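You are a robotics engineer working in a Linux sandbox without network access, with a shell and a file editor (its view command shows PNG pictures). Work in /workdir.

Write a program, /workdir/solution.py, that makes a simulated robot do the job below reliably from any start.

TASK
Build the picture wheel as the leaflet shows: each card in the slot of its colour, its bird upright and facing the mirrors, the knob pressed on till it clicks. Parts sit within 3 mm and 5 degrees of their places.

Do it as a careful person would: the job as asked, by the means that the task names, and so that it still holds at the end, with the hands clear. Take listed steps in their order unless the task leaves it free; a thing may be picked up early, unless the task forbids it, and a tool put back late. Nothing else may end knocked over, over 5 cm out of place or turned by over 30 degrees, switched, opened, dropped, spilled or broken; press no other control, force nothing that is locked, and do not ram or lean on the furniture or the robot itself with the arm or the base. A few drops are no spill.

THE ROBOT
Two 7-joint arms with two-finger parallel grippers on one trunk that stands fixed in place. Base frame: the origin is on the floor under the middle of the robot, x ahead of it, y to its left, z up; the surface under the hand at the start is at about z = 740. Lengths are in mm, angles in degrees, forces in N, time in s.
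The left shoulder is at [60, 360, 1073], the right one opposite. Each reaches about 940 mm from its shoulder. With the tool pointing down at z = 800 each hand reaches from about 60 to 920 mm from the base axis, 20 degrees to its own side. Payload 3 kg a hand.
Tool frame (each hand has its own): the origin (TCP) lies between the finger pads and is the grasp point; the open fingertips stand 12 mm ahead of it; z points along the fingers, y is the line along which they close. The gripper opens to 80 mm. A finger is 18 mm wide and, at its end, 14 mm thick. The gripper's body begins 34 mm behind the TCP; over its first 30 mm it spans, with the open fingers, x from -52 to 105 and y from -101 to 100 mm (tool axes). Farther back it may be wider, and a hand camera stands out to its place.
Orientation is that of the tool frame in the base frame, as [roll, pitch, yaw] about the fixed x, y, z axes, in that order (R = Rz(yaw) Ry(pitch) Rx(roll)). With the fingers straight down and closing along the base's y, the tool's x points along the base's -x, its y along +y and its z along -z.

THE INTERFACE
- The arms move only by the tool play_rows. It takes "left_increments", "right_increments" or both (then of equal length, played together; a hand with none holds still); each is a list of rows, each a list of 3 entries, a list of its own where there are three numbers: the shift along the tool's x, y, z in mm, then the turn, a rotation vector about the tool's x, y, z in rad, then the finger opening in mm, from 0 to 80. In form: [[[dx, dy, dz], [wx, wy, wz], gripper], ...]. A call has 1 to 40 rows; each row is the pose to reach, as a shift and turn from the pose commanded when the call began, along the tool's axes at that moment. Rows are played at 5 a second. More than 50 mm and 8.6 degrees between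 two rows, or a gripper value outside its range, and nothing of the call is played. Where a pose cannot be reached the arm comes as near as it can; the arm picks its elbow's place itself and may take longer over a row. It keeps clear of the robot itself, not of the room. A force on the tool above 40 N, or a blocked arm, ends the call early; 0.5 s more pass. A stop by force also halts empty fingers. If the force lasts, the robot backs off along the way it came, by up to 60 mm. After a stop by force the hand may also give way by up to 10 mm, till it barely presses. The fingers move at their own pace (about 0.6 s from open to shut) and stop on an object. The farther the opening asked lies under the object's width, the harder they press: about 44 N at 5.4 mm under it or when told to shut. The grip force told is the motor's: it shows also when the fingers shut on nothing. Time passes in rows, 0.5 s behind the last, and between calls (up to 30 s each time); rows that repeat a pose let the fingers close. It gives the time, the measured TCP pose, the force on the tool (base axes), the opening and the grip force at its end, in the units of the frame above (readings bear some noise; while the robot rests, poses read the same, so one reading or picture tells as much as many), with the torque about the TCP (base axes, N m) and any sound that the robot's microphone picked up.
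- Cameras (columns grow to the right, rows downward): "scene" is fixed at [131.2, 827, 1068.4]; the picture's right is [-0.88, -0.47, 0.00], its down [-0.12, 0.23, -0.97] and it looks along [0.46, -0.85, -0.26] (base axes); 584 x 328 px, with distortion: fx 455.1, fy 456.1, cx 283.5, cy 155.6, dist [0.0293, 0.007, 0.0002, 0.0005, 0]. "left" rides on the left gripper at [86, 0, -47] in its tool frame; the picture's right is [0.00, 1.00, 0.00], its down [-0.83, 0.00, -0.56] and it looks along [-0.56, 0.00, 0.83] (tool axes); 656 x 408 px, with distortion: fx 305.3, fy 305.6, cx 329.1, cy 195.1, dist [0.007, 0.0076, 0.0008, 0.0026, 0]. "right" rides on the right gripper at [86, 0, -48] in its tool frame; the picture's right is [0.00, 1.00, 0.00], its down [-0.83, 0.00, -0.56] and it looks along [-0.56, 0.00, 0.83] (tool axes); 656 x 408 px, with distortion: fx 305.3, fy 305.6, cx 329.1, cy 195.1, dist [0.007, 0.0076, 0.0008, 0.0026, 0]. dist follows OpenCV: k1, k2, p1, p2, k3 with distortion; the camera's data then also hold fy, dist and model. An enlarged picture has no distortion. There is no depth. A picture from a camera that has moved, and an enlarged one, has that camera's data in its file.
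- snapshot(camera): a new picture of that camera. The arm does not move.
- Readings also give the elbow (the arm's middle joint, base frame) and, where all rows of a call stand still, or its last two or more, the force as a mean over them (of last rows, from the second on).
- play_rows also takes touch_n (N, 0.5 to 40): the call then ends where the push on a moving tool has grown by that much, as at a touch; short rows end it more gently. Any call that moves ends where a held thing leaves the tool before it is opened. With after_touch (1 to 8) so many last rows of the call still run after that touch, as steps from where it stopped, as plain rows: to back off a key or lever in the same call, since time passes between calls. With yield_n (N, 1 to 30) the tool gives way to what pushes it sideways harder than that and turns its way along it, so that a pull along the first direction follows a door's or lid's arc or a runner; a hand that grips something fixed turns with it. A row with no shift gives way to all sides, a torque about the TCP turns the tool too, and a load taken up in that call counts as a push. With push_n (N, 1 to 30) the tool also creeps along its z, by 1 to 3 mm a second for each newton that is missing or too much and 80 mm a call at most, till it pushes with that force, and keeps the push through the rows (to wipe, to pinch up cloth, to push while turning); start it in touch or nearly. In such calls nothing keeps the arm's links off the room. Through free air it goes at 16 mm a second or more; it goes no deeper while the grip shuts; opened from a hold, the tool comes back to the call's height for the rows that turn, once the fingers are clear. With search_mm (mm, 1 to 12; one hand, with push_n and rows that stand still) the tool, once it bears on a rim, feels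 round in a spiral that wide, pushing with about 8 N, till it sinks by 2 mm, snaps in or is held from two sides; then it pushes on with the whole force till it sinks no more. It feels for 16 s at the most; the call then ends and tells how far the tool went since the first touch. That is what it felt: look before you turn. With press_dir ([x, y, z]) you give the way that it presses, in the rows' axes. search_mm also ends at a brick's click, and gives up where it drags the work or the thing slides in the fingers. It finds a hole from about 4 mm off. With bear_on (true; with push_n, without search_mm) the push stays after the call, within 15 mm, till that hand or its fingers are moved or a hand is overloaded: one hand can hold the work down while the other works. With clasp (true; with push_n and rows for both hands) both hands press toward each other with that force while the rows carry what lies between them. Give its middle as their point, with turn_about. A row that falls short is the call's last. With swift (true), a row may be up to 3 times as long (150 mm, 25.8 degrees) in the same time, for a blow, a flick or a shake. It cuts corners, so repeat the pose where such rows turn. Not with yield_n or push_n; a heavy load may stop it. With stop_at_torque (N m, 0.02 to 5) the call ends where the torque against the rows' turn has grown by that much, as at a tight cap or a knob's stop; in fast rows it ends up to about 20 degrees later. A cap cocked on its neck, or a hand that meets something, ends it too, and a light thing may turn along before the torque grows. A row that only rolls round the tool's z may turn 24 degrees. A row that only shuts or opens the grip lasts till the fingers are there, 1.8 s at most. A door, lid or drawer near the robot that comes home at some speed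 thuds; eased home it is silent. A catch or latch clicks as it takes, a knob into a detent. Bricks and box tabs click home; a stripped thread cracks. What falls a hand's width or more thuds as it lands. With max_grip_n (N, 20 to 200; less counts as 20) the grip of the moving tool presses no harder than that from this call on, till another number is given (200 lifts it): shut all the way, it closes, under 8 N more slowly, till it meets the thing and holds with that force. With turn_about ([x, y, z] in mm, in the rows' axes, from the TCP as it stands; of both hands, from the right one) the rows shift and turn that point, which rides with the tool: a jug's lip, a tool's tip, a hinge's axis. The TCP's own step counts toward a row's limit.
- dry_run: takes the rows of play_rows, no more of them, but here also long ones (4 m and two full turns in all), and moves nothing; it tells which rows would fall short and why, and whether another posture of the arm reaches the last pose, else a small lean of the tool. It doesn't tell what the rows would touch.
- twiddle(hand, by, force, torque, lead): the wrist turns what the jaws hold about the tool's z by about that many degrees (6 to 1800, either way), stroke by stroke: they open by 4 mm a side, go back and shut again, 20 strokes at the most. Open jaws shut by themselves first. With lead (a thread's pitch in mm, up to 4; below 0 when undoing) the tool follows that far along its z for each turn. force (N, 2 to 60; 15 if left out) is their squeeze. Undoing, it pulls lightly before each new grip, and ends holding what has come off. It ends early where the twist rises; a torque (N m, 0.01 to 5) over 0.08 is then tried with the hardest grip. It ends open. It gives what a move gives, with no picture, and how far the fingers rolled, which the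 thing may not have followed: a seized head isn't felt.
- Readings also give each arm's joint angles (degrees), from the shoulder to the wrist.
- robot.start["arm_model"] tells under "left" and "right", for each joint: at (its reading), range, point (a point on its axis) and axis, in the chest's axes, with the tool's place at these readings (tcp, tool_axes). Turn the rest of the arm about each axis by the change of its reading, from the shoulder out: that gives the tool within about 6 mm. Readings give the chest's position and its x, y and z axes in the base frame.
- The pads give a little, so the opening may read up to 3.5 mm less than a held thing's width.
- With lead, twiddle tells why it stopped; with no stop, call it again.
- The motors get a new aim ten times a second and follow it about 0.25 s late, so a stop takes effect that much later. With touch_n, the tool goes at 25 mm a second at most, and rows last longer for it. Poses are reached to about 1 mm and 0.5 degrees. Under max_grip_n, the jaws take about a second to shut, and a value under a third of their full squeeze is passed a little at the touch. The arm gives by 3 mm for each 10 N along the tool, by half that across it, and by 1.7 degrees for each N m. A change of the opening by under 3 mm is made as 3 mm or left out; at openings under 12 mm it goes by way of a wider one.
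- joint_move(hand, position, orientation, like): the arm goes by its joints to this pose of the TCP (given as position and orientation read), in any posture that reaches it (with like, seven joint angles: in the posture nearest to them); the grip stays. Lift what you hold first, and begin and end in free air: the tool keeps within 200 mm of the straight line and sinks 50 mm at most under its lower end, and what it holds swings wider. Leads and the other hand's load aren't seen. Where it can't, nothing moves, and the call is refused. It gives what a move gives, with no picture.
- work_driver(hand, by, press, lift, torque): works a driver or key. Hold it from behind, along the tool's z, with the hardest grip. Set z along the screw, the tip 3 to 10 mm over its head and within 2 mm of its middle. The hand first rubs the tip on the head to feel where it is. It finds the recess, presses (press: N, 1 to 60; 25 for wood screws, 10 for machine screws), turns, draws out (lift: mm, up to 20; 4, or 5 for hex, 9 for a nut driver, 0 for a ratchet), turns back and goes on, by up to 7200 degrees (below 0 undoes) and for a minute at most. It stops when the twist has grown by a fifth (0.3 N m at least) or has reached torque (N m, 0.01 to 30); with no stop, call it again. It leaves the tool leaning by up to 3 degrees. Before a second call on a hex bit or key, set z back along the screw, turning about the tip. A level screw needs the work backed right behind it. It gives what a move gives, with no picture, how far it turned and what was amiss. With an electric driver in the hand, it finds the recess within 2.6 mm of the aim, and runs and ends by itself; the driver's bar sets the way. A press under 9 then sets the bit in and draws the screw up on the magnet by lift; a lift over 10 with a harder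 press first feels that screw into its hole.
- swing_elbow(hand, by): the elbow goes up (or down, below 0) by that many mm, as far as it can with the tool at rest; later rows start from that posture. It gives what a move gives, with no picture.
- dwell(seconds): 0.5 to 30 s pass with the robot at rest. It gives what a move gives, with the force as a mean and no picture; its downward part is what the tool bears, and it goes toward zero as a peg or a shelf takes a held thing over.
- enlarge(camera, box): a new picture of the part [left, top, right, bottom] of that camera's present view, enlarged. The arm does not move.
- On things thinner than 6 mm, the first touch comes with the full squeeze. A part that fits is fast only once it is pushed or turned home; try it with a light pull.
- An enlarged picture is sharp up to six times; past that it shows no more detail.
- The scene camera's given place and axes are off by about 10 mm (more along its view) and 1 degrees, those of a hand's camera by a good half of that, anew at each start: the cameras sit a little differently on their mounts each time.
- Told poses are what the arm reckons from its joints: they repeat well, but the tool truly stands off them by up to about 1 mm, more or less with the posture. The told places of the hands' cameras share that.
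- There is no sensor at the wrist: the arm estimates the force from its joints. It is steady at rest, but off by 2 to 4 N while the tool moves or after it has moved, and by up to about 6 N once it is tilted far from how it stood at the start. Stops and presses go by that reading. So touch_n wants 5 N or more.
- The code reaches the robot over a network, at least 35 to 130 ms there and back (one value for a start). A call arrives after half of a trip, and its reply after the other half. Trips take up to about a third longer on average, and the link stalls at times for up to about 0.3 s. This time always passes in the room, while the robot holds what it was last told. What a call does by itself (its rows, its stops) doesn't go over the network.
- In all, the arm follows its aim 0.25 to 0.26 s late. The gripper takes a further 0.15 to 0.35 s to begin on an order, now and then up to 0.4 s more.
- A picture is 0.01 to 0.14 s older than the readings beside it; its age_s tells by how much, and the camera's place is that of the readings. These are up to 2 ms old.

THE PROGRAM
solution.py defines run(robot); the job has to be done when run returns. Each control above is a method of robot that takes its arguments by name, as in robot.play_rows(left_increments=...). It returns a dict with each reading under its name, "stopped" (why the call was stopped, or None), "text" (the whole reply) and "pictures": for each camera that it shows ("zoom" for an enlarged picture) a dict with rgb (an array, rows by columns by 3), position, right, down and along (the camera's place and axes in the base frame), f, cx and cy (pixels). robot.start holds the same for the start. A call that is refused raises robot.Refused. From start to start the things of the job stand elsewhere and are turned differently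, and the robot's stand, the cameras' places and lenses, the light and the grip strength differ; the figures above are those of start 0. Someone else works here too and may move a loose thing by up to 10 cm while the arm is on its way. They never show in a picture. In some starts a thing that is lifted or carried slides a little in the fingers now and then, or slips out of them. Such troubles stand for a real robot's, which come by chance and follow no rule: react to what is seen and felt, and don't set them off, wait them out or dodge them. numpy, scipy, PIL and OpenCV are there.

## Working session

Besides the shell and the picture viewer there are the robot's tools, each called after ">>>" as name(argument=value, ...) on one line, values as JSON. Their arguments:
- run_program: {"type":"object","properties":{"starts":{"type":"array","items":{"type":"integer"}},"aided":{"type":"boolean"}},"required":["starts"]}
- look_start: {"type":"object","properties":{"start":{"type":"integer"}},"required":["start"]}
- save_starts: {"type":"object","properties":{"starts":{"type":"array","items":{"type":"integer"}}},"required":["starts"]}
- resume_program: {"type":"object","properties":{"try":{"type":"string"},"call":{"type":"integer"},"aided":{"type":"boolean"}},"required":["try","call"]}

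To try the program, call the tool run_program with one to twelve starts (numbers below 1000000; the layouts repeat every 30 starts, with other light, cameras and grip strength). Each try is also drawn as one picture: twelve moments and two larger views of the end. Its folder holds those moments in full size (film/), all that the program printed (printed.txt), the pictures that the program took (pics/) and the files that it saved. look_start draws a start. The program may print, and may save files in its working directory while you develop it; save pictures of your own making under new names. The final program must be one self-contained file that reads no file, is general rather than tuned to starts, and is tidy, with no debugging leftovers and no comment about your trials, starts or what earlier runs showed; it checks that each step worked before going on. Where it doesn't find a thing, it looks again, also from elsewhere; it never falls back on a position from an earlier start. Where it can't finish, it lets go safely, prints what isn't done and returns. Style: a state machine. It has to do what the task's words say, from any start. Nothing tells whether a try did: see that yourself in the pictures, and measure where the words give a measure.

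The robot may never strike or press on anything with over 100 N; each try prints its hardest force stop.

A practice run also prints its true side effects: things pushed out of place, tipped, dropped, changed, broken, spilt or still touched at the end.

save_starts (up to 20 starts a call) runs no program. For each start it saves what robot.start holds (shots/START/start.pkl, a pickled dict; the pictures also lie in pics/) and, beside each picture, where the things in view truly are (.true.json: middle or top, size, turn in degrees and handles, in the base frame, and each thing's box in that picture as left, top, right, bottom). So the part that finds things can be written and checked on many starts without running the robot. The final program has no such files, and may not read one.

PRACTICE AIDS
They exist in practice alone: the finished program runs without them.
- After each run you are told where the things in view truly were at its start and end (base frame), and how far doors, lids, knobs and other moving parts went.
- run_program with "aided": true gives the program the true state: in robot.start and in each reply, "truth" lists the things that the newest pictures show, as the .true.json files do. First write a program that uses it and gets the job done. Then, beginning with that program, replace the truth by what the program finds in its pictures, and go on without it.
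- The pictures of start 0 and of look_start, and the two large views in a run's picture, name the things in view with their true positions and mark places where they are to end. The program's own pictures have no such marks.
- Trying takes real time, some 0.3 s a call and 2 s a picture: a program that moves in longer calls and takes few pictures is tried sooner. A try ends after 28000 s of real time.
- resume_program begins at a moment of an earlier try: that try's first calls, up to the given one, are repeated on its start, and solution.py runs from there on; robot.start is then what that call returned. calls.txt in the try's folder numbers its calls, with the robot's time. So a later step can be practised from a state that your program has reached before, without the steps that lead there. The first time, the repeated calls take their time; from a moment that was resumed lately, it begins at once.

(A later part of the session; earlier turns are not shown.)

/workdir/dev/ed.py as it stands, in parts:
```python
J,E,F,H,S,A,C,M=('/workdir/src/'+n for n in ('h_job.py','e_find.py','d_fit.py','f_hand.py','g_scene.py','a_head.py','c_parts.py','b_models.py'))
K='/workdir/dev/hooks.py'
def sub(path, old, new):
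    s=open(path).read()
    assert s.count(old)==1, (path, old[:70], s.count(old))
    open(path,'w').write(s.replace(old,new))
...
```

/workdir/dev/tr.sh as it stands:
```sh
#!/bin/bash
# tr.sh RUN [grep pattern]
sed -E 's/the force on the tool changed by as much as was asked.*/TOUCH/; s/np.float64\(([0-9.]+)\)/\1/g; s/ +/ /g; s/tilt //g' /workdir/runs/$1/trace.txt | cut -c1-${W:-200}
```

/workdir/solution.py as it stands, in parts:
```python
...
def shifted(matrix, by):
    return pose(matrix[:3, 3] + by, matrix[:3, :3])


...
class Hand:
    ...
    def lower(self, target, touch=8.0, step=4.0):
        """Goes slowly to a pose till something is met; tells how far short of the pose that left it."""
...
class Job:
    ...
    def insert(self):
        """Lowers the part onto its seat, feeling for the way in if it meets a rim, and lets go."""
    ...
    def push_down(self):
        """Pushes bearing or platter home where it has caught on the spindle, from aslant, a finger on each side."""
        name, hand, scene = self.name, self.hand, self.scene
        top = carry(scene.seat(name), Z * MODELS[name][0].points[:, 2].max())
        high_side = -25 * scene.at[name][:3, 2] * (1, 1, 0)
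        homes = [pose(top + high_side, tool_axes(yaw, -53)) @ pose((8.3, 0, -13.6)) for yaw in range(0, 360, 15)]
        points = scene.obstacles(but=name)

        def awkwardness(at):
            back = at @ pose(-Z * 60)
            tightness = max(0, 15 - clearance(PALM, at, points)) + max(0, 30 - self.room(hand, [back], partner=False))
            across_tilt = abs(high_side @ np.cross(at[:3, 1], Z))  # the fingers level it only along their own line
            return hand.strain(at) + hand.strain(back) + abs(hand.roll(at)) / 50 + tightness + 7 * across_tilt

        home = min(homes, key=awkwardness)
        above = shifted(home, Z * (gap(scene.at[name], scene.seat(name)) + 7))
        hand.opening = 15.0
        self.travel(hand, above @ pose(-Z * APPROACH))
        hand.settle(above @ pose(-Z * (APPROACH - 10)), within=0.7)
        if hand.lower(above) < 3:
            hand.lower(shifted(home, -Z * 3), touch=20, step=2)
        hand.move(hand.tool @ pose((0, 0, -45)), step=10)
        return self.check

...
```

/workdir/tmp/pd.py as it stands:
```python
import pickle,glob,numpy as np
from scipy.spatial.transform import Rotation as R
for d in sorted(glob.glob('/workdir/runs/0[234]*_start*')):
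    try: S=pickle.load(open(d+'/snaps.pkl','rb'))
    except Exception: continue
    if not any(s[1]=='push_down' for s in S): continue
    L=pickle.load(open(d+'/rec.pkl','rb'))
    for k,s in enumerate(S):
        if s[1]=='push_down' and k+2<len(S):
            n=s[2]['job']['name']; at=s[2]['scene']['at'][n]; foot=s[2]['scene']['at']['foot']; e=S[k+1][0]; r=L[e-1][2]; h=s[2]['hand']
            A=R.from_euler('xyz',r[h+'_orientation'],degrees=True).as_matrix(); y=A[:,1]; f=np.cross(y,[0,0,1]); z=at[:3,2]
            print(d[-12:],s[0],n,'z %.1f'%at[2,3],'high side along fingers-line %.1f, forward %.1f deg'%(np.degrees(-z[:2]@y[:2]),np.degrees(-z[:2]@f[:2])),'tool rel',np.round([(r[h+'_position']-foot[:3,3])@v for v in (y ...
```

>>> resume_program(try="041_start204", call=71, aided=true)

```text
start 204: the program ran to its end; ended at 191 s after 28 calls; force stops 0; side effects: none; picture: runs/042_start204/film.png
truly, at the start (base frame, mm): walnut wheel foot middle [507.0, -45.0, 799.0], turned 88.0 degrees; brass bearing middle [447.0, 294.0, 753.0], turned -96.0 degrees; slotted platter middle [581.0, 280.0, 762.0], turned -51.0 degrees; mirror drum middle [642.0, -184.0, 779.0], turned -15.0 degrees; red bird card middle [495.0, -239.0, 774.0], turned -88.0 degrees; orange bird card middle [427.0, -296.0, 774.0], turned -88.0 degrees; yellow bird card middle [499.0, -347.0, 774.0], turned -88.0 degrees; green bird card middle [423.0, -188.0, 774.0], turned -88.0 degrees; teal bird card middle [429.0, -350.0, 774.0], turned -88.0 degrees; blue bird card middle [497.0, -293.0, 774.0], turned -88.0 degrees; purple bird card middle [425.0, -242.0, 774.0], turned -88.0 degrees; pink bird card middle [493.0, -185.0, 774.0], turned -88.0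 degrees; ball knob middle [552.0, -352.0, 759.0], turned -3.0 degrees; bird card board middle [521.0, -265.0, 748.0], turned -88.0 degrees; picture wheel leaflet middle [862.0, 29.0, 873.0], turned -85.0 degrees; platter board middle [547.0, 284.0, 750.0], turned -96.0 degrees
truly, at the end (base frame, mm): walnut wheel foot middle [507.0, -44.0, 799.0], turned 88.0 degrees; brass bearing middle [507.0, -44.0, 776.0], turned -62.0 degrees; slotted platter middle [581.0, 280.0, 762.0], turned -51.0 degrees; mirror drum middle [642.0, -184.0, 779.0], turned -15.0 degrees; red bird card middle [495.0, -239.0, 774.0], turned -88.0 degrees; orange bird card middle [427.0, -296.0, 774.0], turned -88.0 degrees; yellow bird card middle [499.0, -347.0, 774.0], turned -88.0 degrees; green bird card middle [423.0, -188.0, 774.0], turned -88.0 degrees; teal bird card middle [429.0, -350.0, 774.0], turned -88.0 degrees; blue bird card middle [497.0, -293.0, 774.0], turned -88.0 degrees; purple bird card middle [425.0, -242.0, 774.0], turned -88.0 degrees; pink bird card middle [493.0, -185.0, 774.0], turned -88.0 degrees; ball knob middle [552.0, -352.0, 759.0], turned -3.0 degrees; platter board middle [547.0, 284.0, 750.0], turned -96.0 degrees; bird card board middle [521.0, -265.0, 748.0], turned -88.0 degrees
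bearing: it does not sit right
Not done: platter, drum, red, orange, yellow, green, teal, blue, purple, pink, knob
calls 29 clock 191.4 cpu 1
```

```bash
cd /workdir && W=170 dev/tr.sh 042_start204 | head -20; python tmp/pd.py | tail -3
```

```text
[push_down bearing] #0 t=0
 lower left 0.8 F [-1.7, 0.5, -0.7]
 lower left 4.1 F [-0.3, 0.1, 8.9]
[check bearing] #7 t=144
 at seat bearing q 0.95 off [-0.5 0.1 1.6] lean 5.5 yaw 0.7 ERR [ 0.8 -0.7 0.6] 6/6 
[push_down bearing] #11 t=152
 elbow right [28.9, -7.7, -20.9, 143.3, -4.2, 44.2, -78.7] -> [8.8, -7.5, -0.7, 143.4, -0.3, 44.1, -81.6]
 lower left 0.3 F [1.1, -1.1, 4.2]
 lower left 4.1 F [-0.3, -0.2, 14.7]
[check bearing] #20 t=171
 at seat bearing q 0.96 off [-0.4 0.2 1.1] lean 1.6 yaw 1.2 ERR [ 0.8 -0.7 0.1] 2/2 
[finish platter] #24 t=181
 elbow right [28.3, -7.8, -20.3, 143.5, -4.2, 43.4, -78.3] -> [8.2, -7.2, -0.1, 143.3, -0.5, 43.9, -81.5]
041_start204 83 bearing z 780.8 high side along fingers-line -5.9, forward -2.0 deg tool rel [-1.5  5.3 54.7] F 7.2 -> locate
042_start204 0 bearing z 781.4 high side along fingers-line -6.0, forward -0.3 deg tool rel [-1.9  4.  55.7] F 8.9 -> push_down
042_start204 11 bearing z 776.6 high side along fingers-line -5.5, forward 0.2 deg tool rel [-2.2  6.8 55.6] F 14.7 -> finish
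```

```bash
cd /workdir && python - <<'E'
import sys; sys.path.insert(0,'/workdir/dev')
from ed import *
sub(J,'hand.lower(shifted(home, -Z * 3), touch=20, step=2)','hand.lower(shifted(home, -Z * 6), touch=20, step=2)')
E
python dev/build.py final; awk 'length>120' solution.py | wc -l; python -m pyflakes solution.py 2>&1 | head; grep -n "truth\|open(\|pickle\|start[0-9]" solution.py; cat src/b_models.py | head -42; cat src/e_find.py; sed -n 1,94p src/d_fit.py
```

```text
1950 lines
0
python3.13: No module named pyflakes

# ---------------------------------------------------------------- what the parts look like

# For each colour of card, in the order of the slots: its hue, the spread of that, and the bounds of its strength.
HUES = {"red": (1, 11, 0.52, 2), "orange": (23, 10, 0.55, 2), "yellow": (47, 11, 0.55, 2), "green": (115, 28, 0.3, 2),
        "teal": (179, 22, 0.3, 2), "blue": (224, 20, 0.3, 2), "purple": (279, 22, 0.3, 2),
        "pink": (336, 22, 0.17, 0.76)}
COLOURS = tuple(HUES)


def logs(rgb):
    return np.log(np.asarray(rgb, np.float32) + 8)


def hue_and_strength(rgb):
    rgb = np.asarray(rgb, np.float32)
    red, green, blue = rgb[..., 0], rgb[..., 1], rgb[..., 2]
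    hue = cv2.cvtColor(rgb.reshape(-1, 1, 3), cv2.COLOR_RGB2HSV)[:, 0, 0].reshape(red.shape)
    high, low = np.maximum(np.maximum(red, green), blue), np.minimum(np.minimum(red, green), blue)
    return hue, (high - low) / (high + 12)


def cue(name, rgb):
    """A measure that is about 1 higher on the named kind of surface than round it."""
    if name in HUES:
        hue, strength = hue_and_strength(rgb)
        middle, spread, weak, strong = HUES[name]
        in_bounds = np.clip(np.minimum(strength - weak, strong - strength) / 0.18, 0, 1)
        return in_bounds * np.clip(1.6 - np.abs(wrap(hue - middle)) / spread, 0, 1)
    if name.startswith("not "):
        return -cue(name[4:], rgb)
    if name == "vivid":
        return hue_and_strength(rgb)[1] * 4.0
    log = logs(rgb)
    red, green, blue = log[..., 0], log[..., 1], log[..., 2]
    if name == "dark":
        return -(red + green + blue) * 0.8
    if name == "brass":
        return (green - blue) * 2.5
    return (red - green) * (3.5 if name == "wood" else 2.0)



# ---------------------------------------------------------------- finding things in one picture

WORKSPACE = ((230.0, 1050.0), (-620.0, 620.0))
LEAFLET_WIDTH = 420.0
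GOOD = 0.5


def stain(name, rgb):
    """How much each pixel, from 0 to 1, has the colour of the named thing."""
    if name in COLOURS:
        return cue(name, rgb)
    log = logs(rgb)
    warm, blue, light = log[..., 0] - log[..., 1], log[..., 2] - log[..., 1], rgb.max(axis=-1)
    table = (warm < 0.02) & (warm > -0.42) & (blue < 0.1) & (blue > -0.42) & (light < 240)
    usual, tint = (np.median(light[table]), np.median(blue[table])) if table.mean() > 0.03 else (120.0, -0.14)
    brass = (blue < -0.8) & (warm > 0.15) & (warm < 0.75)
    paper = (np.abs(warm - 0.04) < 0.1) & (np.abs(blue - tint - 0.09) < 0.11) & (light > 1.2 * usual)
    if name == "table":
        found = table & ~paper
    elif name == "paper":
        found = paper
    elif name == "foot":
        found = (warm > 0.3) & (warm < 0.85) & (blue > -0.85) & (blue < -0.15) & (light < 1.6 * usual)
    elif name == "bearing":
        found = brass
    elif name == "knob":
        found = (warm > 0.8) & (blue > -0.6) & (blue < 0.15)
    else:
        found = (light < 1.15 * usual) & (warm > -0.02) & (warm < 0.4) & (blue > -0.28) & (blue < 0.3)
        found |= brass & (name == "drum")
    return found.astype(np.float32)


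def from_above(view, picture, z, cell):
    """A one-channel picture laid onto a level: the map, where it is known, and its cells' places."""
    xs, ys = (np.arange(low, high, cell) for low, high in WORKSPACE)
    places = np.stack([*np.meshgrid(xs, ys, indexing="ij"), np.full((len(xs), len(ys)), z)], axis=-1)
    pixels = view.project(places).astype(np.float32)
    known = view.shows(pixels, 0) & ((places - view.place) @ view.axes[:, 2] > 20)
    return cv2.remap(picture, pixels, None, cv2.INTER_LINEAR) * known, known, places


def covered(view, bodies):
    """Marks the pixels that these bodies take up."""
    mask = np.zeros(view.rgb.shape[:2], np.uint8)
    for body in bodies:
        for shape in body.shapes:
            pixels = np.clip(view.project(carry(body.pose, shape.points)), -2e4, 2e4)
            cv2.fillConvexPoly(mask, cv2.convexHull(pixels.round().astype(np.int32)), 1)
    return cv2.dilate(mask, np.ones((5, 5), np.uint8)) > 0


def without_specks(mask, size):
    return cv2.morphologyEx(mask, cv2.MORPH_OPEN, np.ones((size, size), np.uint8))


def disc_filter(radius):
    steps = np.arange(-int(radius) - 1, int(radius) + 2)
    kernel = (np.hypot(*np.meshgrid(steps, steps)) <= radius).astype(np.float32)
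    return kernel / kernel.sum()


def spots_of(view, name, z, radius, count, where):
    """Places on a level where a round patch of the thing's colour stands out in the marked pixels, the best first."""
    cell = max(1.5, radius / 12)
    picture = stain(name, view.rgb) * where
    if name in COLOURS:
        picture = cv2.GaussianBlur(picture, (0, 0), 1.5)
    laid, _, places = from_above(view, picture, z, cell)
    inner, outer = (cv2.filter2D(laid, -1, disc_filter(radius * k / cell)) for k in (1, 1.4))
    score = inner - (1.96 * outer - inner) / 0.96
    found = []
    while len(found) < count and score.max() > (0.012 if name in COLOURS else 0.15):
        row, column = np.unravel_index(np.argmax(score), score.shape)
        found.append(places[row, column])
        cv2.circle(score, (int(column), int(row)), int(1.3 * radius / cell), 0.0, -1)
    return found


def red_first(views, platter, hidden):
    """Turns a platter's pose by eighths till its slots have their colours; tells how well they do."""
    rim = box((-5.5, 5.5), np.linspace(-20, 20, 6), (SLOT_DEPTH,))
    votes, seen = np.zeros((8, 8)), np.zeros(8)
    for view in views:
        for k, slot in enumerate(SLOTS):
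            points = carry(platter.pose @ slot, rim)
            points = points[view.shows(view.project(points)) & unhidden(view.place, points, hidden + view.hidden)]
            if len(points):
                rgb = view.colours(view.project(points))
                votes[k] += [cue(colour, rgb).sum() for colour in COLOURS]
                seen[k] += len(points)
    scores = [np.trace(np.roll(votes, -k, axis=0)) for k in range(8)]
    platter.pose = platter.pose @ pose(axes=turn(Z, -45 * int(np.argmax(scores))))
    return max(scores) / max(seen.sum(), 12)


def find_leaflet(views, table):
    """A wedge that holds the standing leaflet, from the near edge of its paper; None if unseen."""
    points = []
    for view in views:
        fingers_seen = cv2.dilate(np.uint8(covered(view, view.hidden)), np.ones((15, 15), np.uint8))
        paper = without_specks(stain("paper", view.rgb) * (1 - fingers_seen), 3)
        laid, _, places = from_above(view, paper, table, 3.0)
        green = from_above(view, stain("table", view.rgb), table, 3.0)[0]
        before = cv2.blur(green, (1, 5), anchor=(0, 4))
        edge = (np.roll(laid, -2, axis=0) > 0.5) & (before > 0.7)
        edge[-2:] = False
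        points.append(places[edge])
    points = np.vstack(points)[:, :2]
    best, most = None, 40
    for heading in np.arange(-40, 40.1, 1.0):
        depth = points @ toward(heading)[:2]
        counts, bounds = np.histogram(depth, np.arange(300, 1100, 4.0))
        counts = np.convolve(counts, np.ones(2), "valid")
        if counts.max() > most:
            best, most = (heading, bounds[np.argmax(counts) + 1]), counts.max()
    if best is None:
        return None
    local = points @ turn(Z, best[0])[:2, :2]
    along = np.sort(local[np.abs(local[:, 0] - best[1]) < 6, 1])
    counts = np.searchsorted(along, along + LEAFLET_WIDTH + 8) - np.arange(len(along))
    low, high = np.percentile(along[np.argmax(counts):][:counts.max()], (1, 99))
    spare = max(10.0, LEAFLET_WIDTH - (high - low))
    ends = (low - spare, high + spare)
    wedge = np.vstack([box((0, 200), ends, (0,)), box((170, 200), ends, (268,))])
    return Body([Shape(wedge)], pose(toward(best[0]) * best[1] + Z * table, turn(Z, best[0])))


def clutter(view, tool, inner, outer, table):
    """The share of the fingers' sweep that lies on sharp edges (pegs, holders) or on a board too high for them."""
    side = [(x, sign * y, 12.0) for sign in (1, -1)
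            for x in np.linspace(-10.5, 10.5, 15) for y in np.arange(inner, outer, 1.2)]
    points = carry(tool, side)
    pixels = np.vstack([view.project(points * (1, 1, 0) + Z * (table + z)) for z in (BOARD, 2 * BOARD)])
    step = max(1.5, 0.5 * view.scale(tool[:3, 3]))
    around = logs(view.colours(pixels[:, None] + np.array([(1, 0), (-1, 0), (0, 1), (0, -1)]) * step))
    slope = np.hypot(*(np.abs(around[:, k] - around[:, k + 1]).max(axis=1) for k in (0, 2)))
    board = (stain("table", view.colours(pixels)) == 0) & (points[:, 2].min() < table + BOARD + 0.7)
    return float(np.mean((slope > 0.2) | board))


def find_hole(view, centre):
    """The direction in which the knob's hole opens and how plainly it shows in this view."""
    eye = unit(view.place - centre)
    ways = sphere(1.0, 900)
    ways = ways[ways @ eye > np.cos(np.radians(66))]
    for spacing in (None, 2.5, 1.0):
        if spacing is not None:
            steps = np.radians(spacing) * np.arange(-3, 4)
            ways = box(steps, steps, (1,)) @ align(Z, best).T
            ways /= np.linalg.norm(ways, axis=1, keepdims=True)
        across = np.cross(ways, unit(np.cross(eye, (0.3, 0.5, 0.8))))
        across /= np.linalg.norm(across, axis=1, keepdims=True)
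        frames = np.stack([across, np.cross(ways, across), ways], axis=1)
        levels = []
        for radius, height in ((1.4, 10.0), (2.7, 10.0), (5.6, 10.6)):
            points = centre + ring(radius, height, 16) @ frames
            seen = unhidden(view.place, points.reshape(-1, 3), view.hidden).reshape(-1, 16)
            seen &= (points - centre) @ eye > 2
            levels.append(np.where(seen, logs(view.colours(view.project(points)))[..., 0], np.nan))
        step = np.minimum(levels[2] - np.fmax(levels[0], levels[1]), 1.0)
        usable = np.isfinite(step).sum(axis=1) >= 11
        ranked = np.sort(np.where(np.isfinite(step), step, 0.3), axis=1)
        score = np.where(usable, 0.6 * ranked[:, :6].mean(axis=1) + 0.4 * ranked.mean(axis=1), -1)
        best = ways[np.argmax(score)]
    return best, float(score.max())


# ---------------------------------------------------------------- fitting outlines to pictures

EDGE_DOUBT = 0.0006  # blur and glare make an outline look wider or narrower by about this angle (rad)


class Mount:
    """Where a camera sits on its hand, and how that hand's readings lie in the common frame."""

    def __init__(self, picture, tcp):
        self.told = camera_axes(picture).T @ (np.asarray(picture["position"]) - tcp)
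        self.reset()

    def reset(self):
        self.place, self.axes, self.offset = self.told, np.eye(3), np.zeros(3)


def camera_axes(picture):
    left, _, right = np.linalg.svd(np.column_stack([picture[k] for k in ("right", "down", "along")]))
    return left @ right


class View:
    """An undistorted picture with its camera; hidden lists the bodies known to stand in the way."""

    def __init__(self, picture, tcp, mount, hidden=()):
        self.rgb = cv2.GaussianBlur(np.asarray(picture["rgb"], np.float32), (0, 0), 0.6)
        self.f, self.middle = picture["f"], np.array([picture["cx"], picture["cy"]])
        self.told, self.tcp, self.mount, self.hidden = camera_axes(picture), np.asarray(tcp, float), mount, list(hidden)
        self.size = np.array(self.rgb.shape[1::-1])
        self.error = np.zeros(6)

    @property
    def place(self):
        return self.tcp + self.mount.offset + self.told @ self.mount.place + self.error[:3]

    @property
    def axes(self):
        return Rotation.from_rotvec(self.error[3:]).as_matrix() @ self.told @ self.mount.axes

    def project(self, points):
        local = (np.asarray(points, float) - self.place) @ self.axes
        return self.middle + self.f * local[..., :2] / np.maximum(local[..., 2:], 1.0)

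    def rays(self, pixels):
        flat = (np.asarray(pixels, float) - self.middle) / self.f
        return np.concatenate([flat, np.ones_like(flat[..., :1])], -1) @ self.axes.T

    def on_level(self, pixels, z):
        rays = self.rays(pixels)
        return self.place + rays * (z - self.place[2]) / np.minimum(rays[..., 2:], -1e-3)

    def scale(self, point):
        """Pixels to the millimetre at a point."""
        return self.f / max((point - self.place) @ self.axes[:, 2], 20.0)

    def shows(self, pixels, margin=3):
        return np.all((pixels >= margin) & (pixels <= self.size - 1 - margin), axis=-1)

    def colours(self, pixels):
        grid = np.asarray(pixels, np.float32)
        rows = grid.reshape(grid.shape[0], -1, 2)
        found = cv2.remap(self.rgb, rows, None, cv2.INTER_LINEAR, borderMode=cv2.BORDER_REPLICATE)
        return found.reshape(grid.shape[:-1] + (3,))


class Body:
    """Shapes at a pose. slack says how far that may be off: mm along and degrees about its axes."""

    def __init__(self, shapes, at, slack=(0,) * 6):
        self.shapes, self.pose, self.slack = shapes, np.array(at, float), np.array(slack, float)
        self.quality, self.support = 0.0, 0

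    @property
    def place(self):
        return self.pose[:3, 3]


def unhidden(eye, points, bodies, but=None):
    """Which points an eye sees past the solids of these bodies."""
    seen = np.ones(len(points), bool)
    lengths = np.linalg.norm(points - eye, axis=1)
    reach = 1 - 0.8 / lengths
    for body in bodies:
        back = inverse(body.pose)
        start = carry(back, eye)
        rays = carry(back, points) - start
        centres = np.array([shape.centre for shape in body.shapes]) - start
        misses = np.sum(centres ** 2, axis=1) - np.max((rays @ centres.T / lengths[:, None]) ** 2, axis=0, initial=0)
        for shape, miss in zip(body.shapes, misses):
            if shape is but or shape.planes is None or miss > shape.radius ** 2:
                continue
            rate = rays @ shape.planes[:, :3].T
            cut = -(shape.planes[:, :3] @ start + shape.planes[:, 3]) / np.where(np.abs(rate) < 1e-9, 1e-9, rate)
```

>>> run_program(starts=[210,211,212,213,214,215,216,217,218,219,220,221])

```text
start 210: the program ran to its end; ended at 711 s after 438 calls; force stops 0; side effects: none; picture: runs/043_start210/film.png
truly, at the start (base frame, mm): walnut wheel foot middle [531.0, 58.0, 799.0], turned 46.0 degrees; brass bearing middle [464.0, 347.0, 753.0], turned -64.0 degrees; slotted platter middle [625.0, 348.0, 762.0], turned -46.0 degrees; mirror drum middle [623.0, -138.0, 779.0], turned -11.0 degrees; red bird card middle [551.0, -157.0, 774.0], turned -84.0 degrees; orange bird card middle [487.0, -218.0, 774.0], turned -84.0 degrees; yellow bird card middle [562.0, -264.0, 774.0], turned -84.0 degrees; green bird card middle [476.0, -110.0, 774.0], turned -84.0 degrees; teal bird card middle [492.0, -271.0, 774.0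], turned -84.0 degrees; blue bird card middle [556.0, -211.0, 774.0], turned -84.0 degrees; purple bird card middle [481.0, -164.0, 774.0], turned -84.0 degrees; pink bird card middle [545.0, -103.0, 774.0], turned -84.0 degrees; ball knob middle [389.0, -161.0, 751.0], turned 48.0 degrees; bird card board middle [578.0, -181.0, 748.0], turned -84.0 degrees; platter board middle [590.0, 349.0, 750.0], turned -91.0 degrees; picture wheel leaflet middle [920.0, 41.0, 873.0], turned -91.0 degrees
truly, at the end (base frame, mm): walnut wheel foot middle [532.0, 58.0, 799.0], turned 46.0 degrees; slotted platter middle [532.0, 58.0, 794.0], turned -153.0 degrees; mirror drum middle [532.0, 58.0, 817.0], turned 117.0 degrees; red bird card middle [564.0, -4.0, 812.0], turned -153.0 degrees; orange bird card middle [511.0, -9.0, 812.0], turned 162.0 degrees; yellow bird card middle [469.0, 26.0, 812.0], turned 117.0 degrees; green bird card middle [465.0, 79.0, 812.0], turned 72.0 degrees; teal bird card middle [500.0, 120.0, 812.0], turned 28.0 degrees; blue bird card middle [553.0, 125.0, 812.0], turned -18.0 degrees; purple bird card middle [594.0, 90.0, 812.0], turned -63.0 degrees; pink bird card middle [598.0, 36.0, 812.0], turned -107.0 degrees; ball knob middle [532.0, 58.0, 861.0], turned 11.0 degrees; platter board middle [590.0, 349.0, 750.0], turned -91.0 degrees; bird card board middle [578.0, -181.0, 748.0], turned -84.0 degrees
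The picture wheel is built.

start 211: the program ran to its end; ended at 609 s after 379 calls; force stops 0; side effects: none; picture: runs/043_start211/film.png
truly, at the start (base frame, mm): walnut wheel foot middle [632.0, 30.0, 799.0], turned 137.0 degrees; brass bearing middle [506.0, 381.0, 753.0], turned 83.0 degrees; slotted platter middle [644.0, 289.0, 762.0], turned -55.0 degrees; mirror drum middle [698.0, -277.0, 779.0], turned 170.0 degrees; red bird card middle [578.0, -249.0, 774.0], turned -98.0 degrees; orange bird card middle [501.0, -293.0, 774.0], turned -98.0 degrees; yellow bird card middle [563.0, -356.0, 774.0], turned -98.0 degrees; green bird card middle [516.0, -186.0, 774.0], turned -98.0 degrees; teal bird card middle [493.0, -346.0, 774.0], turned -98.0 degrees; blue bird card middle [570.0, -303.0, 774.0], turned -98.0 degrees; purple bird card middle [508.0, -239.0, 774.0], turned -98.0 degrees; pink bird card middle [585.0, -196.0, 774.0], turned -98.0 degrees; ball knob middle [633.0, -333.0, 759.0], turned -125.0 degrees; bird card board middle [599.0, -279.0, 748.0], turned -98.0 degrees; platter board middle [610.0, 294.0, 750.0], turned -100.0 degrees
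truly, at the end (base frame, mm): walnut wheel foot middle [632.0, 30.0, 799.0], turned 137.0 degrees; slotted platter middle [631.0, 29.0, 794.0], turned -156.0 degrees; mirror drum middle [631.0, 29.0, 817.0], turned -22.0 degrees; red bird card middle [660.0, -34.0, 812.0], turned -156.0 degrees; orange bird card middle [606.0, -36.0, 812.0], turned 159.0 degrees; yellow bird card middle [567.0, 1.0, 812.0], turned 114.0 degrees; green bird card middle [566.0, 54.0, 812.0], turned 69.0 degrees; teal bird card middle [603.0, 93.0, 812.0], turned 24.0 degrees; blue bird card middle [657.0, 95.0, 812.0], turned -21.0 degrees; purple bird card middle [695.0, 58.0, 812.0], turned -66.0 degrees; pink bird card middle [697.0, 4.0, 812.0], turned -111.0 degrees; ball knob middle [632.0, 30.0, 861.0], turned 160.0 degrees; platter board middle [610.0, 294.0, 750.0], turned -100.0 degrees; bird card board middle [597.0, -279.0, 748.0], turned -98.0 degrees
The picture wheel is built.

start 212: the program ran to its end; ended at 660 s after 422 calls; force stops 0; side effects: none; picture: runs/043_start212/film.png
truly, at the start (base frame, mm): walnut wheel foot middle [454.0, 73.0, 799.0], turned 107.0 degrees; brass bearing middle [451.0, 318.0, 753.0], turned -44.0 degrees; slotted platter middle [615.0, 326.0, 762.0], turned -47.0 degrees; mirror drum middle [694.0, -70.0, 775.0], turned -140.0 degrees; red bird card middle [567.0, -186.0, 774.0], turned -91.0 degrees; orange bird card middle [496.0, -239.0, 774.0], turned -91.0 degrees; yellow bird card middle [565.0, -294.0, 774.0], turned -91.0 degrees; green bird card middle [497.0, -131.0, 774.0], turned -91.0 degrees; teal bird card middle [495.0, -293.0, 774.0], turned -91.0 degrees; blue bird card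 middle [566.0, -240.0, 774.0], turned -91.0 degrees; purple bird card middle [497.0, -185.0, 774.0], turned -91.0 degrees; pink bird card middle [567.0, -132.0, 774.0], turned -91.0 degrees; ball knob middle [717.0, -301.0, 759.0], turned -5.0 degrees; picture wheel leaflet middle [893.0, 18.0, 873.0], turned -86.0 degrees; platter board middle [580.0, 327.0, 750.0], turned -92.0 degrees; bird card board middle [591.0, -213.0, 748.0], turned -91.0 degrees
truly, at the end (base frame, mm): walnut wheel foot middle [453.0, 75.0, 799.0], turned 106.0 degrees; slotted platter middle [453.0, 75.0, 794.0], turned -155.0 degrees; mirror drum middle [453.0, 74.0, 817.0], turned 25.0 degrees; red bird card middle [483.0, 12.0, 812.0], turned -154.0 degrees; orange bird card middle [430.0, 8.0, 812.0], turned 160.0 degrees; yellow bird card middle [390.0, 45.0, 812.0], turned 115.0 degrees; green bird card middle [388.0, 98.0, 812.0], turned 70.0 degrees; teal bird card middle [424.0, 138.0, 812.0], turned 26.0 degrees; blue bird card middle [477.0, 140.0, 812.0], turned -19.0 degrees; purple bird card middle [517.0, 104.0, 812.0], turned -65.0 degrees; pink bird card middle [519.0, 51.0, 812.0], turned -109.0 degrees; ball knob middle [453.0, 75.0, 861.0], turned -79.0 degrees; platter board middle [580.0, 327.0, 750.0], turned -92.0 degrees; bird card board middle [591.0, -213.0, 748.0], turned -91.0 degrees
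The picture wheel is built.

start 213: the program ran to its end; ended at 643 s after 405 calls; force stops 0; side effects: none; picture: runs/043_start213/film.png
truly, at the start (base frame, mm): walnut wheel foot middle [485.0, 90.0, 799.0], turned -63.0 degrees; brass bearing middle [485.0, 319.0, 753.0], turned -91.0 degrees; slotted platter middle [620.0, 316.0, 762.0], turned -46.0 degrees; mirror drum middle [651.0, -201.0, 779.0], turned -151.0 degrees; red bird card middle [562.0, -189.0, 774.0], turned -89.0 degrees; orange bird card middle [493.0, -245.0, 774.0], turned -89.0 degrees; yellow bird card middle [564.0, -297.0, 774.0], turned -89.0 degrees; green bird card middle [491.0, -137.0, 774.0], turned -89.0 degrees; teal bird card middle [494.0, -299.0, 774.0], turned -89.0 degrees; blue bird card middle [563.0, -243.0, 774.0], turned -89.0 degrees; purple bird card middle [492.0, -191.0, 774.0], turned -89.0 degrees; pink bird card middle [561.0, -135.0, 774.0], turned -89.0 degrees; ball knob middle [705.0, -382.0, 751.0], turned -104.0 degrees; bird card board middle [587.0, -216.0, 748.0], turned -89.0 degrees
truly, at the end (base frame, mm): walnut wheel foot middle [485.0, 90.0, 799.0], turned -63.0 degrees; brass bearing middle [484.0, 90.0, 775.0], turned -54.0 degrees; slotted platter middle [485.0, 90.0, 794.0], turned -155.0 degrees; mirror drum middle [484.0, 90.0, 817.0], turned 23.0 degrees; red bird card middle [514.0, 27.0, 812.0], turned -155.0 degrees; orange bird card middle [460.0, 25.0, 812.0], turned 160.0 degrees; yellow bird card middle [421.0, 60.0, 812.0], turned 115.0 degrees; green bird card middle [419.0, 114.0, 812.0], turned 70.0 degrees; teal bird card middle [455.0, 154.0, 812.0], turned 25.0 degrees; blue bird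 card middle [509.0, 156.0, 812.0], turned -20.0 degrees; purple bird card middle [548.0, 120.0, 812.0], turned -65.0 degrees; pink bird card middle [550.0, 67.0, 812.0], turned -110.0 degrees; ball knob middle [485.0, 90.0, 861.0], turned 176.0 degrees; platter board middle [585.0, 317.0, 750.0], turned -91.0 degrees; bird card board middle [587.0, -216.0, 748.0], turned -89.0 degrees
The picture wheel is built.

start 214: the program ran to its end; ended at 743 s after 448 calls; force stops 0; side effects: none; picture: runs/043_start214/film.png
truly, at the start (base frame, mm): walnut wheel foot middle [372.0, -9.0, 799.0], turned 78.0 degrees; brass bearing middle [386.0, 336.0, 753.0], turned -100.0 degrees; slotted platter middle [519.0, 312.0, 762.0], turned -55.0 degrees; mirror drum middle [549.0, -187.0, 779.0], turned -42.0 degrees; red bird card middle [455.0, -183.0, 774.0], turned -90.0 degrees; orange bird card middle [385.0, -237.0, 774.0], turned -90.0 degrees; yellow bird card middle [455.0, -291.0, 774.0], turned -90.0 degrees; green bird card middle [385.0, -129.0, 774.0], turned -90.0 degrees; teal bird card middle [385.0, -291.0, 774.0], turned -90.0 degrees; blue bird card middle [455.0, -237.0, 774.0], turned -90.0 degrees; purple bird card middle [385.0, -183.0, 774.0], turned -90.0 degrees; pink bird card middle [455.0, -129.0, 774.0], turned -90.0 degrees; ball knob middle [640.0, -293.0, 751.0], turned -91.0 degrees; picture wheel leaflet middle [830.0, 159.0, 873.0], turned -100.0 degrees; bird card board middle [480.0, -210.0, 748.0], turned -90.0 degrees
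truly, at the end (base frame, mm): walnut wheel foot middle [372.0, -9.0, 799.0], turned 79.0 degrees; slotted platter middle [372.0, -9.0, 794.0], turned -156.0 degrees; mirror drum middle [372.0, -9.0, 817.0], turned 158.0 degrees; red bird card middle [400.0, -73.0, 812.0], turned -156.0 degrees; orange bird card middle [347.0, -74.0, 812.0], turned 158.0 degrees; yellow bird card middle [308.0, -38.0, 812.0], turned 114.0 degrees; green bird card middle [306.0, 16.0, 812.0], turned 69.0 degrees; teal bird card middle [344.0, 55.0, 812.0], turned 24.0 degrees; blue bird card middle [397.0, 56.0, 812.0], turned -21.0 degrees; purple bird card middle [436.0, 19.0, 812.0], turned -66.0 degrees; pink bird card middle [437.0, -34.0, 812.0], turned -111.0 degrees; ball knob middle [372.0, -9.0, 861.0], turned -12.0 degrees; platter board middle [486.0, 318.0, 750.0], turned -100.0 degrees; bird card board middle [480.0, -210.0, 748.0], turned -90.0 degrees
The picture wheel is built.

start 215: the program ran to its end; ended at 691 s after 357 calls; force stops 0; side effects: none; picture: runs/043_start215/film.png
truly, at the start (base frame, mm): walnut wheel foot middle [518.0, 30.0, 799.0], turned -124.0 degrees; brass bearing middle [419.0, 358.0, 753.0], turned -105.0 degrees; slotted platter middle [549.0, 323.0, 762.0], turned -60.0 degrees; mirror drum middle [551.0, -103.0, 779.0], turned 1.0 degrees; red bird card middle [495.0, -177.0, 774.0], turned -89.0 degrees; orange bird card middle [426.0, -233.0, 774.0], turned -89.0 degrees; yellow bird card middle [497.0, -285.0, 774.0], turned -89.0 degrees; green bird card middle [424.0, -125.0, 774.0], turned -89.0 degrees; teal bird card middle [427.0, -287.0, 774.0], turned -89.0 degrees; blue bird card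 middle [496.0, -231.0, 774.0], turned -89.0 degrees; purple bird card middle [425.0, -179.0, 774.0], turned -89.0 degrees; pink bird card middle [494.0, -123.0, 774.0], turned -89.0 degrees; ball knob middle [584.0, -326.0, 751.0], turned 90.0 degrees; platter board middle [516.0, 332.0, 750.0], turned -105.0 degrees; bird card board middle [520.0, -204.0, 748.0], turned -89.0 degrees
truly, at the end (base frame, mm): walnut wheel foot middle [519.0, 31.0, 799.0], turned -124.0 degrees; brass bearing middle [519.0, 31.0, 775.0], turned -55.0 degrees; slotted platter middle [519.0, 31.0, 794.0], turned -11.0 degrees; mirror drum middle [519.0, 31.0, 817.0], turned -146.0 degrees; red bird card middle [531.0, 98.0, 812.0], turned -11.0 degrees; orange bird card middle [575.0, 69.0, 812.0], turned -56.0 degrees; yellow bird card middle [587.0, 17.0, 812.0], turned -101.0 degrees; green bird card middle [558.0, -27.0, 812.0], turned -146.0 degrees; teal bird card middle [555.0, 518.0, 760.0], turned -160.0 degrees; blue bird card middle [495.0, -231.0, 774.0], turned -89.0 degrees; purple bird card middle [424.0, -179.0, 774.0], turned -89.0 degrees; pink bird card middle [493.0, -123.0, 774.0], turned -89.0 degrees; ball knob middle [584.0, -326.0, 751.0], turned 90.0 degrees; platter board middle [516.0, 332.0, 750.0], turned -105.0 degrees; bird card board middle [520.0, -204.0, 748.0], turned -89.0 degrees
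teal: the teal slipped out of the fingers
teal: the teal did not go in
teal: the teal did not go in
teal: the teal did not go in
teal: the teal did not go in
teal: the teal did not go in
teal: the teal did not go in
teal: the teal did not go in
teal: the teal did not go in
Not done: teal, blue, purple, pink, knob

start 216: the program ran to its end; ended at 611 s after 397 calls; force stops 0; side effects: none; picture: runs/043_start216/film.png
truly, at the start (base frame, mm): walnut wheel foot middle [604.0, -21.0, 799.0], turned 2.0 degrees; brass bearing middle [459.0, 214.0, 753.0], turned -120.0 degrees; slotted platter middle [623.0, 212.0, 762.0], turned -43.0 degrees; mirror drum middle [680.0, -288.0, 779.0], turned 18.0 degrees; red bird card middle [543.0, -260.0, 774.0], turned -82.0 degrees; orange bird card middle [481.0, -323.0, 774.0], turned -82.0 degrees; yellow bird card middle [558.0, -367.0, 774.0], turned -82.0 degrees; green bird card middle [467.0, -216.0, 774.0], turned -82.0 degrees; teal bird card middle [489.0, -376.0, 774.0], turned -82.0 degrees; blue bird card middle [551.0, -314.0, 774.0], turned -82.0 degrees; purple bird card middle [474.0, -269.0, 774.0], turned -82.0 degrees; pink bird card middle [536.0, -207.0, 774.0], turned -82.0 degrees; ball knob middle [701.0, -375.0, 759.0], turned 30.0 degrees; bird card board middle [572.0, -283.0, 748.0], turned -82.0 degrees; platter board middle [588.0, 211.0, 750.0], turned -88.0 degrees; picture wheel leaflet middle [932.0, -19.0, 873.0], turned -85.0 degrees
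truly, at the end (base frame, mm): walnut wheel foot middle [604.0, -21.0, 799.0], turned 2.0 degrees; slotted platter middle [605.0, -21.0, 794.0], turned -154.0 degrees; mirror drum middle [604.0, -21.0, 817.0], turned -154.0 degrees; red bird card middle [636.0, -83.0, 812.0], turned -154.0 degrees; orange bird card middle [582.0, -87.0, 812.0], turned 161.0 degrees; yellow bird card middle [542.0, -52.0, 812.0], turned 116.0 degrees; green bird card middle [538.0, 1.0, 812.0], turned 71.0 degrees; teal bird card middle [574.0, 42.0, 812.0], turned 27.0 degrees; blue bird card middle [627.0, 45.0, 812.0], turned -18.0 degrees; purple bird card middle [668.0, 10.0, 812.0], turned -64.0 degrees; pink bird card middle [671.0, -44.0, 812.0], turned -108.0 degrees; ball knob middle [604.0, -21.0, 861.0], turned -37.0 degrees; bird card board middle [572.0, -283.0, 748.0], turned -82.0 degrees; platter board middle [588.0, 211.0, 750.0], turned -88.0 degrees
The picture wheel is built.

start 217: the program ran to its end; ended at 655 s after 422 calls; force stops 0; side effects: none; picture: runs/043_start217/film.png
truly, at the start (base frame, mm): walnut wheel foot middle [428.0, 14.0, 799.0], turned -47.0 degrees; brass bearing middle [429.0, 329.0, 753.0], turned 18.0 degrees; slotted platter middle [586.0, 312.0, 762.0], turned -39.0 degrees; mirror drum middle [655.0, -59.0, 771.0], turned -84.0 degrees; red bird card middle [505.0, -183.0, 774.0], turned -90.0 degrees; orange bird card middle [435.0, -237.0, 774.0], turned -90.0 degrees; yellow bird card middle [505.0, -291.0, 774.0], turned -90.0 degrees; green bird card middle [435.0, -129.0, 774.0], turned -90.0 degrees; teal bird card middle [435.0, -291.0, 774.0], turned -90.0 degrees; blue bird card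 middle [505.0, -237.0, 774.0], turned -90.0 degrees; purple bird card middle [435.0, -183.0, 774.0], turned -90.0 degrees; pink bird card middle [505.0, -129.0, 774.0], turned -90.0 degrees; ball knob middle [671.0, -320.0, 751.0], turned 73.0 degrees; bird card board middle [530.0, -210.0, 748.0], turned -90.0 degrees; platter board middle [551.0, 308.0, 750.0], turned -84.0 degrees; picture wheel leaflet middle [856.0, 5.0, 873.0], turned -96.0 degrees
truly, at the end (base frame, mm): walnut wheel foot middle [428.0, 14.0, 799.0], turned -47.0 degrees; slotted platter middle [428.0, 14.0, 794.0], turned -155.0 degrees; mirror drum middle [428.0, 14.0, 817.0], turned 114.0 degrees; red bird card middle [458.0, -49.0, 812.0], turned -155.0 degrees; orange bird card middle [404.0, -51.0, 812.0], turned 160.0 degrees; yellow bird card middle [365.0, -16.0, 812.0], turned 115.0 degrees; green bird card middle [362.0, 38.0, 812.0], turned 70.0 degrees; teal bird card middle [398.0, 78.0, 812.0], turned 25.0 degrees; blue bird card middle [451.0, 80.0, 812.0], turned -19.0 degrees; purple bird card middle [492.0, 44.0, 812.0], turned -65.0 degrees; pink bird card middle [493.0, -10.0, 812.0], turned -110.0 degrees; ball knob middle [428.0, 14.0, 861.0], turned 57.0 degrees; platter board middle [551.0, 308.0, 750.0], turned -84.0 degrees; bird card board middle [530.0, -210.0, 748.0], turned -90.0 degrees
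The picture wheel is built.

start 218: the program ran to its end; ended at 621 s after 396 calls; force stops 0; side effects: none; picture: runs/043_start218/film.png
truly, at the start (base frame, mm): walnut wheel foot middle [631.0, 74.0, 799.0], turned -63.0 degrees; brass bearing middle [535.0, 428.0, 753.0], turned 176.0 degrees; slotted platter middle [679.0, 315.0, 762.0], turned -52.0 degrees; mirror drum middle [736.0, -70.0, 775.0], turned 81.0 degrees; red bird card middle [605.0, -183.0, 774.0], turned -90.0 degrees; orange bird card middle [535.0, -237.0, 774.0], turned -90.0 degrees; yellow bird card middle [605.0, -291.0, 774.0], turned -90.0 degrees; green bird card middle [535.0, -129.0, 774.0], turned -90.0 degrees; teal bird card middle [535.0, -291.0, 774.0], turned -90.0 degrees; blue bird card middle [605.0, -237.0, 774.0], turned -90.0 degrees; purple bird card middle [535.0, -183.0, 774.0], turned -90.0 degrees; pink bird card middle [605.0, -129.0, 774.0], turned -90.0 degrees; ball knob middle [466.0, -206.0, 751.0], turned -78.0 degrees; platter board middle [644.0, 320.0, 750.0], turned -97.0 degrees; picture wheel leaflet middle [968.0, 166.0, 873.0], turned -92.0 degrees; bird card board middle [630.0, -210.0, 748.0], turned -90.0 degrees
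truly, at the end (base frame, mm): walnut wheel foot middle [631.0, 74.0, 799.0], turned -63.0 degrees; slotted platter middle [631.0, 74.0, 794.0], turned -156.0 degrees; mirror drum middle [631.0, 74.0, 817.0], turned -113.0 degrees; red bird card middle [660.0, 10.0, 812.0], turned -156.0 degrees; orange bird card middle [606.0, 8.0, 812.0], turned 159.0 degrees; yellow bird card middle [567.0, 45.0, 812.0], turned 114.0 degrees; green bird card middle [565.0, 98.0, 812.0], turned 69.0 degrees; teal bird card middle [602.0, 138.0, 812.0], turned 24.0 degrees; blue bird card middle [656.0, 139.0, 812.0], turned -21.0 degrees; purple bird card middle [695.0, 103.0, 812.0], turned -66.0 degrees; pink bird card middle [696.0, 49.0, 812.0], turned -111.0 degrees; ball knob middle [631.0, 74.0, 861.0], turned -2.0 degrees; platter board middle [644.0, 320.0, 750.0], turned -98.0 degrees; bird card board middle [630.0, -210.0, 748.0], turned -90.0 degrees
The picture wheel is built.

start 219: the program ran to its end; ended at 706 s after 430 calls; force stops 0; side effects: none; picture: runs/043_start219/film.png
truly, at the start (base frame, mm): walnut wheel foot middle [372.0, 26.0, 799.0], turned 91.0 degrees; brass bearing middle [361.0, 343.0, 753.0], turned -44.0 degrees; slotted platter middle [531.0, 315.0, 762.0], turned -32.0 degrees; mirror drum middle [606.0, -91.0, 777.0], turned -154.0 degrees; red bird card middle [464.0, -187.0, 774.0], turned -90.0 degrees; orange bird card middle [394.0, -241.0, 774.0], turned -90.0 degrees; yellow bird card middle [464.0, -295.0, 774.0], turned -90.0 degrees; green bird card middle [394.0, -133.0, 774.0], turned -90.0 degrees; teal bird card middle [394.0, -295.0, 774.0], turned -90.0 degrees; blue bird card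 middle [464.0, -241.0, 774.0], turned -90.0 degrees; purple bird card middle [394.0, -187.0, 774.0], turned -90.0 degrees; pink bird card middle [464.0, -133.0, 774.0], turned -90.0 degrees; ball knob middle [615.0, -260.0, 759.0], turned -121.0 degrees; bird card board middle [489.0, -214.0, 748.0], turned -90.0 degrees; platter board middle [497.0, 307.0, 750.0], turned -77.0 degrees
truly, at the end (base frame, mm): walnut wheel foot middle [372.0, 26.0, 799.0], turned 91.0 degrees; brass bearing middle [371.0, 26.0, 775.0], turned 5.0 degrees; slotted platter middle [372.0, 26.0, 794.0], turned -155.0 degrees; mirror drum middle [372.0, 25.0, 817.0], turned 23.0 degrees; red bird card middle [402.0, -38.0, 812.0], turned -155.0 degrees; orange bird card middle [348.0, -40.0, 812.0], turned 160.0 degrees; yellow bird card middle [308.0, -3.0, 812.0], turned 115.0 degrees; green bird card middle [306.0, 49.0, 812.0], turned 70.0 degrees; teal bird card middle [342.0, 89.0, 812.0], turned 25.0 degrees; blue bird card middle [396.0, 91.0, 812.0], turned -20.0 degrees; purple bird card middle [436.0, 55.0, 812.0], turned -65.0 degrees; pink bird card middle [438.0, 2.0, 812.0], turned -110.0 degrees; ball knob middle [372.0, 26.0, 861.0], turned 165.0 degrees; platter board middle [497.0, 307.0, 750.0], turned -77.0 degrees; bird card board middle [490.0, -214.0, 748.0], turned -90.0 degrees
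The picture wheel is built.

start 220: the program ran to its end; ended at 641 s after 403 calls; force stops 0; side effects: none; picture: runs/043_start220/film.png
truly, at the start (base frame, mm): walnut wheel foot middle [662.0, 5.0, 799.0], turned 25.0 degrees; brass bearing middle [596.0, 436.0, 753.0], turned 95.0 degrees; slotted platter middle [738.0, 339.0, 762.0], turned -50.0 degrees; mirror drum middle [809.0, -223.0, 779.0], turned -142.0 degrees; red bird card middle [680.0, -179.0, 774.0], turned -92.0 degrees; orange bird card middle [609.0, -231.0, 774.0], turned -92.0 degrees; yellow bird card middle [677.0, -287.0, 774.0], turned -92.0 degrees; green bird card middle [612.0, -123.0, 774.0], turned -92.0 degrees; teal bird card middle [607.0, -285.0, 774.0], turned -92.0 degrees; blue bird card middle [678.0, -233.0, 774.0], turned -92.0 degrees; purple bird card middle [610.0, -177.0, 774.0], turned -92.0 degrees; pink bird card middle [682.0, -125.0, 774.0], turned -92.0 degrees; ball knob middle [558.0, -292.0, 751.0], turned -32.0 degrees; platter board middle [703.0, 342.0, 750.0], turned -95.0 degrees
truly, at the end (base frame, mm): walnut wheel foot middle [662.0, 5.0, 799.0], turned 25.0 degrees; brass bearing middle [662.0, 5.0, 775.0], turned 97.0 degrees; slotted platter middle [662.0, 5.0, 794.0], turned -154.0 degrees; mirror drum middle [662.0, 5.0, 817.0], turned 25.0 degrees; red bird card middle [693.0, -58.0, 812.0], turned -153.0 degrees; orange bird card middle [640.0, -62.0, 812.0], turned 161.0 degrees; yellow bird card middle [600.0, -27.0, 812.0], turned 116.0 degrees; green bird card middle [596.0, 27.0, 812.0], turned 71.0 degrees; teal bird card middle [632.0, 68.0, 812.0], turned 27.0 degrees; blue bird card middle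 [685.0, 71.0, 812.0], turned -18.0 degrees; purple bird card middle [725.0, 35.0, 812.0], turned -63.0 degrees; pink bird card middle [729.0, -18.0, 812.0], turned -109.0 degrees; ball knob middle [662.0, 5.0, 861.0], turned -47.0 degrees; platter board middle [703.0, 342.0, 750.0], turned -95.0 degrees
blue: the blue slipped out of the fingers
The picture wheel is built.

start 221: the program ran to its end; ended at 642 s after 394 calls; force stops 0; side effects: none; picture: runs/043_start221/film.png
truly, at the start (base frame, mm): walnut wheel foot middle [501.0, 96.0, 799.0], turned -97.0 degrees; brass bearing middle [458.0, 369.0, 753.0], turned 31.0 degrees; slotted platter middle [625.0, 334.0, 762.0], turned -42.0 degrees; mirror drum middle [693.0, -132.0, 779.0], turned 45.0 degrees; red bird card middle [556.0, -198.0, 774.0], turned -94.0 degrees; orange bird card middle [482.0, -246.0, 774.0], turned -94.0 degrees; yellow bird card middle [548.0, -306.0, 774.0], turned -94.0 degrees; green bird card middle [490.0, -139.0, 774.0], turned -94.0 degrees; teal bird card middle [478.0, -300.0, 774.0], turned -94.0 degrees; blue bird card middle [552.0, -252.0, 774.0], turned -94.0 degrees; purple bird card middle [486.0, -193.0, 774.0], turned -94.0 degrees; pink bird card middle [560.0, -144.0, 774.0], turned -94.0 degrees; ball knob middle [623.0, -277.0, 759.0], turned -113.0 degrees; bird card board middle [579.0, -227.0, 748.0], turned -94.0 degrees; platter board middle [590.0, 332.0, 750.0], turned -87.0 degrees
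truly, at the end (base frame, mm): walnut wheel foot middle [501.0, 96.0, 799.0], turned -97.0 degrees; brass bearing middle [501.0, 97.0, 775.0], turned 75.0 degrees; slotted platter middle [501.0, 96.0, 794.0], turned -157.0 degrees; mirror drum middle [501.0, 97.0, 817.0], turned -157.0 degrees; red bird card middle [529.0, 32.0, 812.0], turned -157.0 degrees; orange bird card middle [475.0, 31.0, 812.0], turned 158.0 degrees; yellow bird card middle [437.0, 69.0, 812.0], turned 113.0 degrees; green bird card middle [436.0, 122.0, 812.0], turned 68.0 degrees; teal bird card middle [473.0, 160.0, 812.0], turned 23.0 degrees; blue bird card middle [527.0, 161.0, 812.0], turned -21.0 degrees; purple bird card middle [566.0, 124.0, 812.0], turned -67.0 degrees; pink bird card middle [566.0, 70.0, 812.0], turned -112.0 degrees; ball knob middle [501.0, 96.0, 861.0], turned 146.0 degrees; platter board middle [590.0, 332.0, 750.0], turned -87.0 degrees; bird card board middle [577.0, -227.0, 748.0], turned -95.0 degrees
orange: the orange is not where it was
The picture wheel is built.
```

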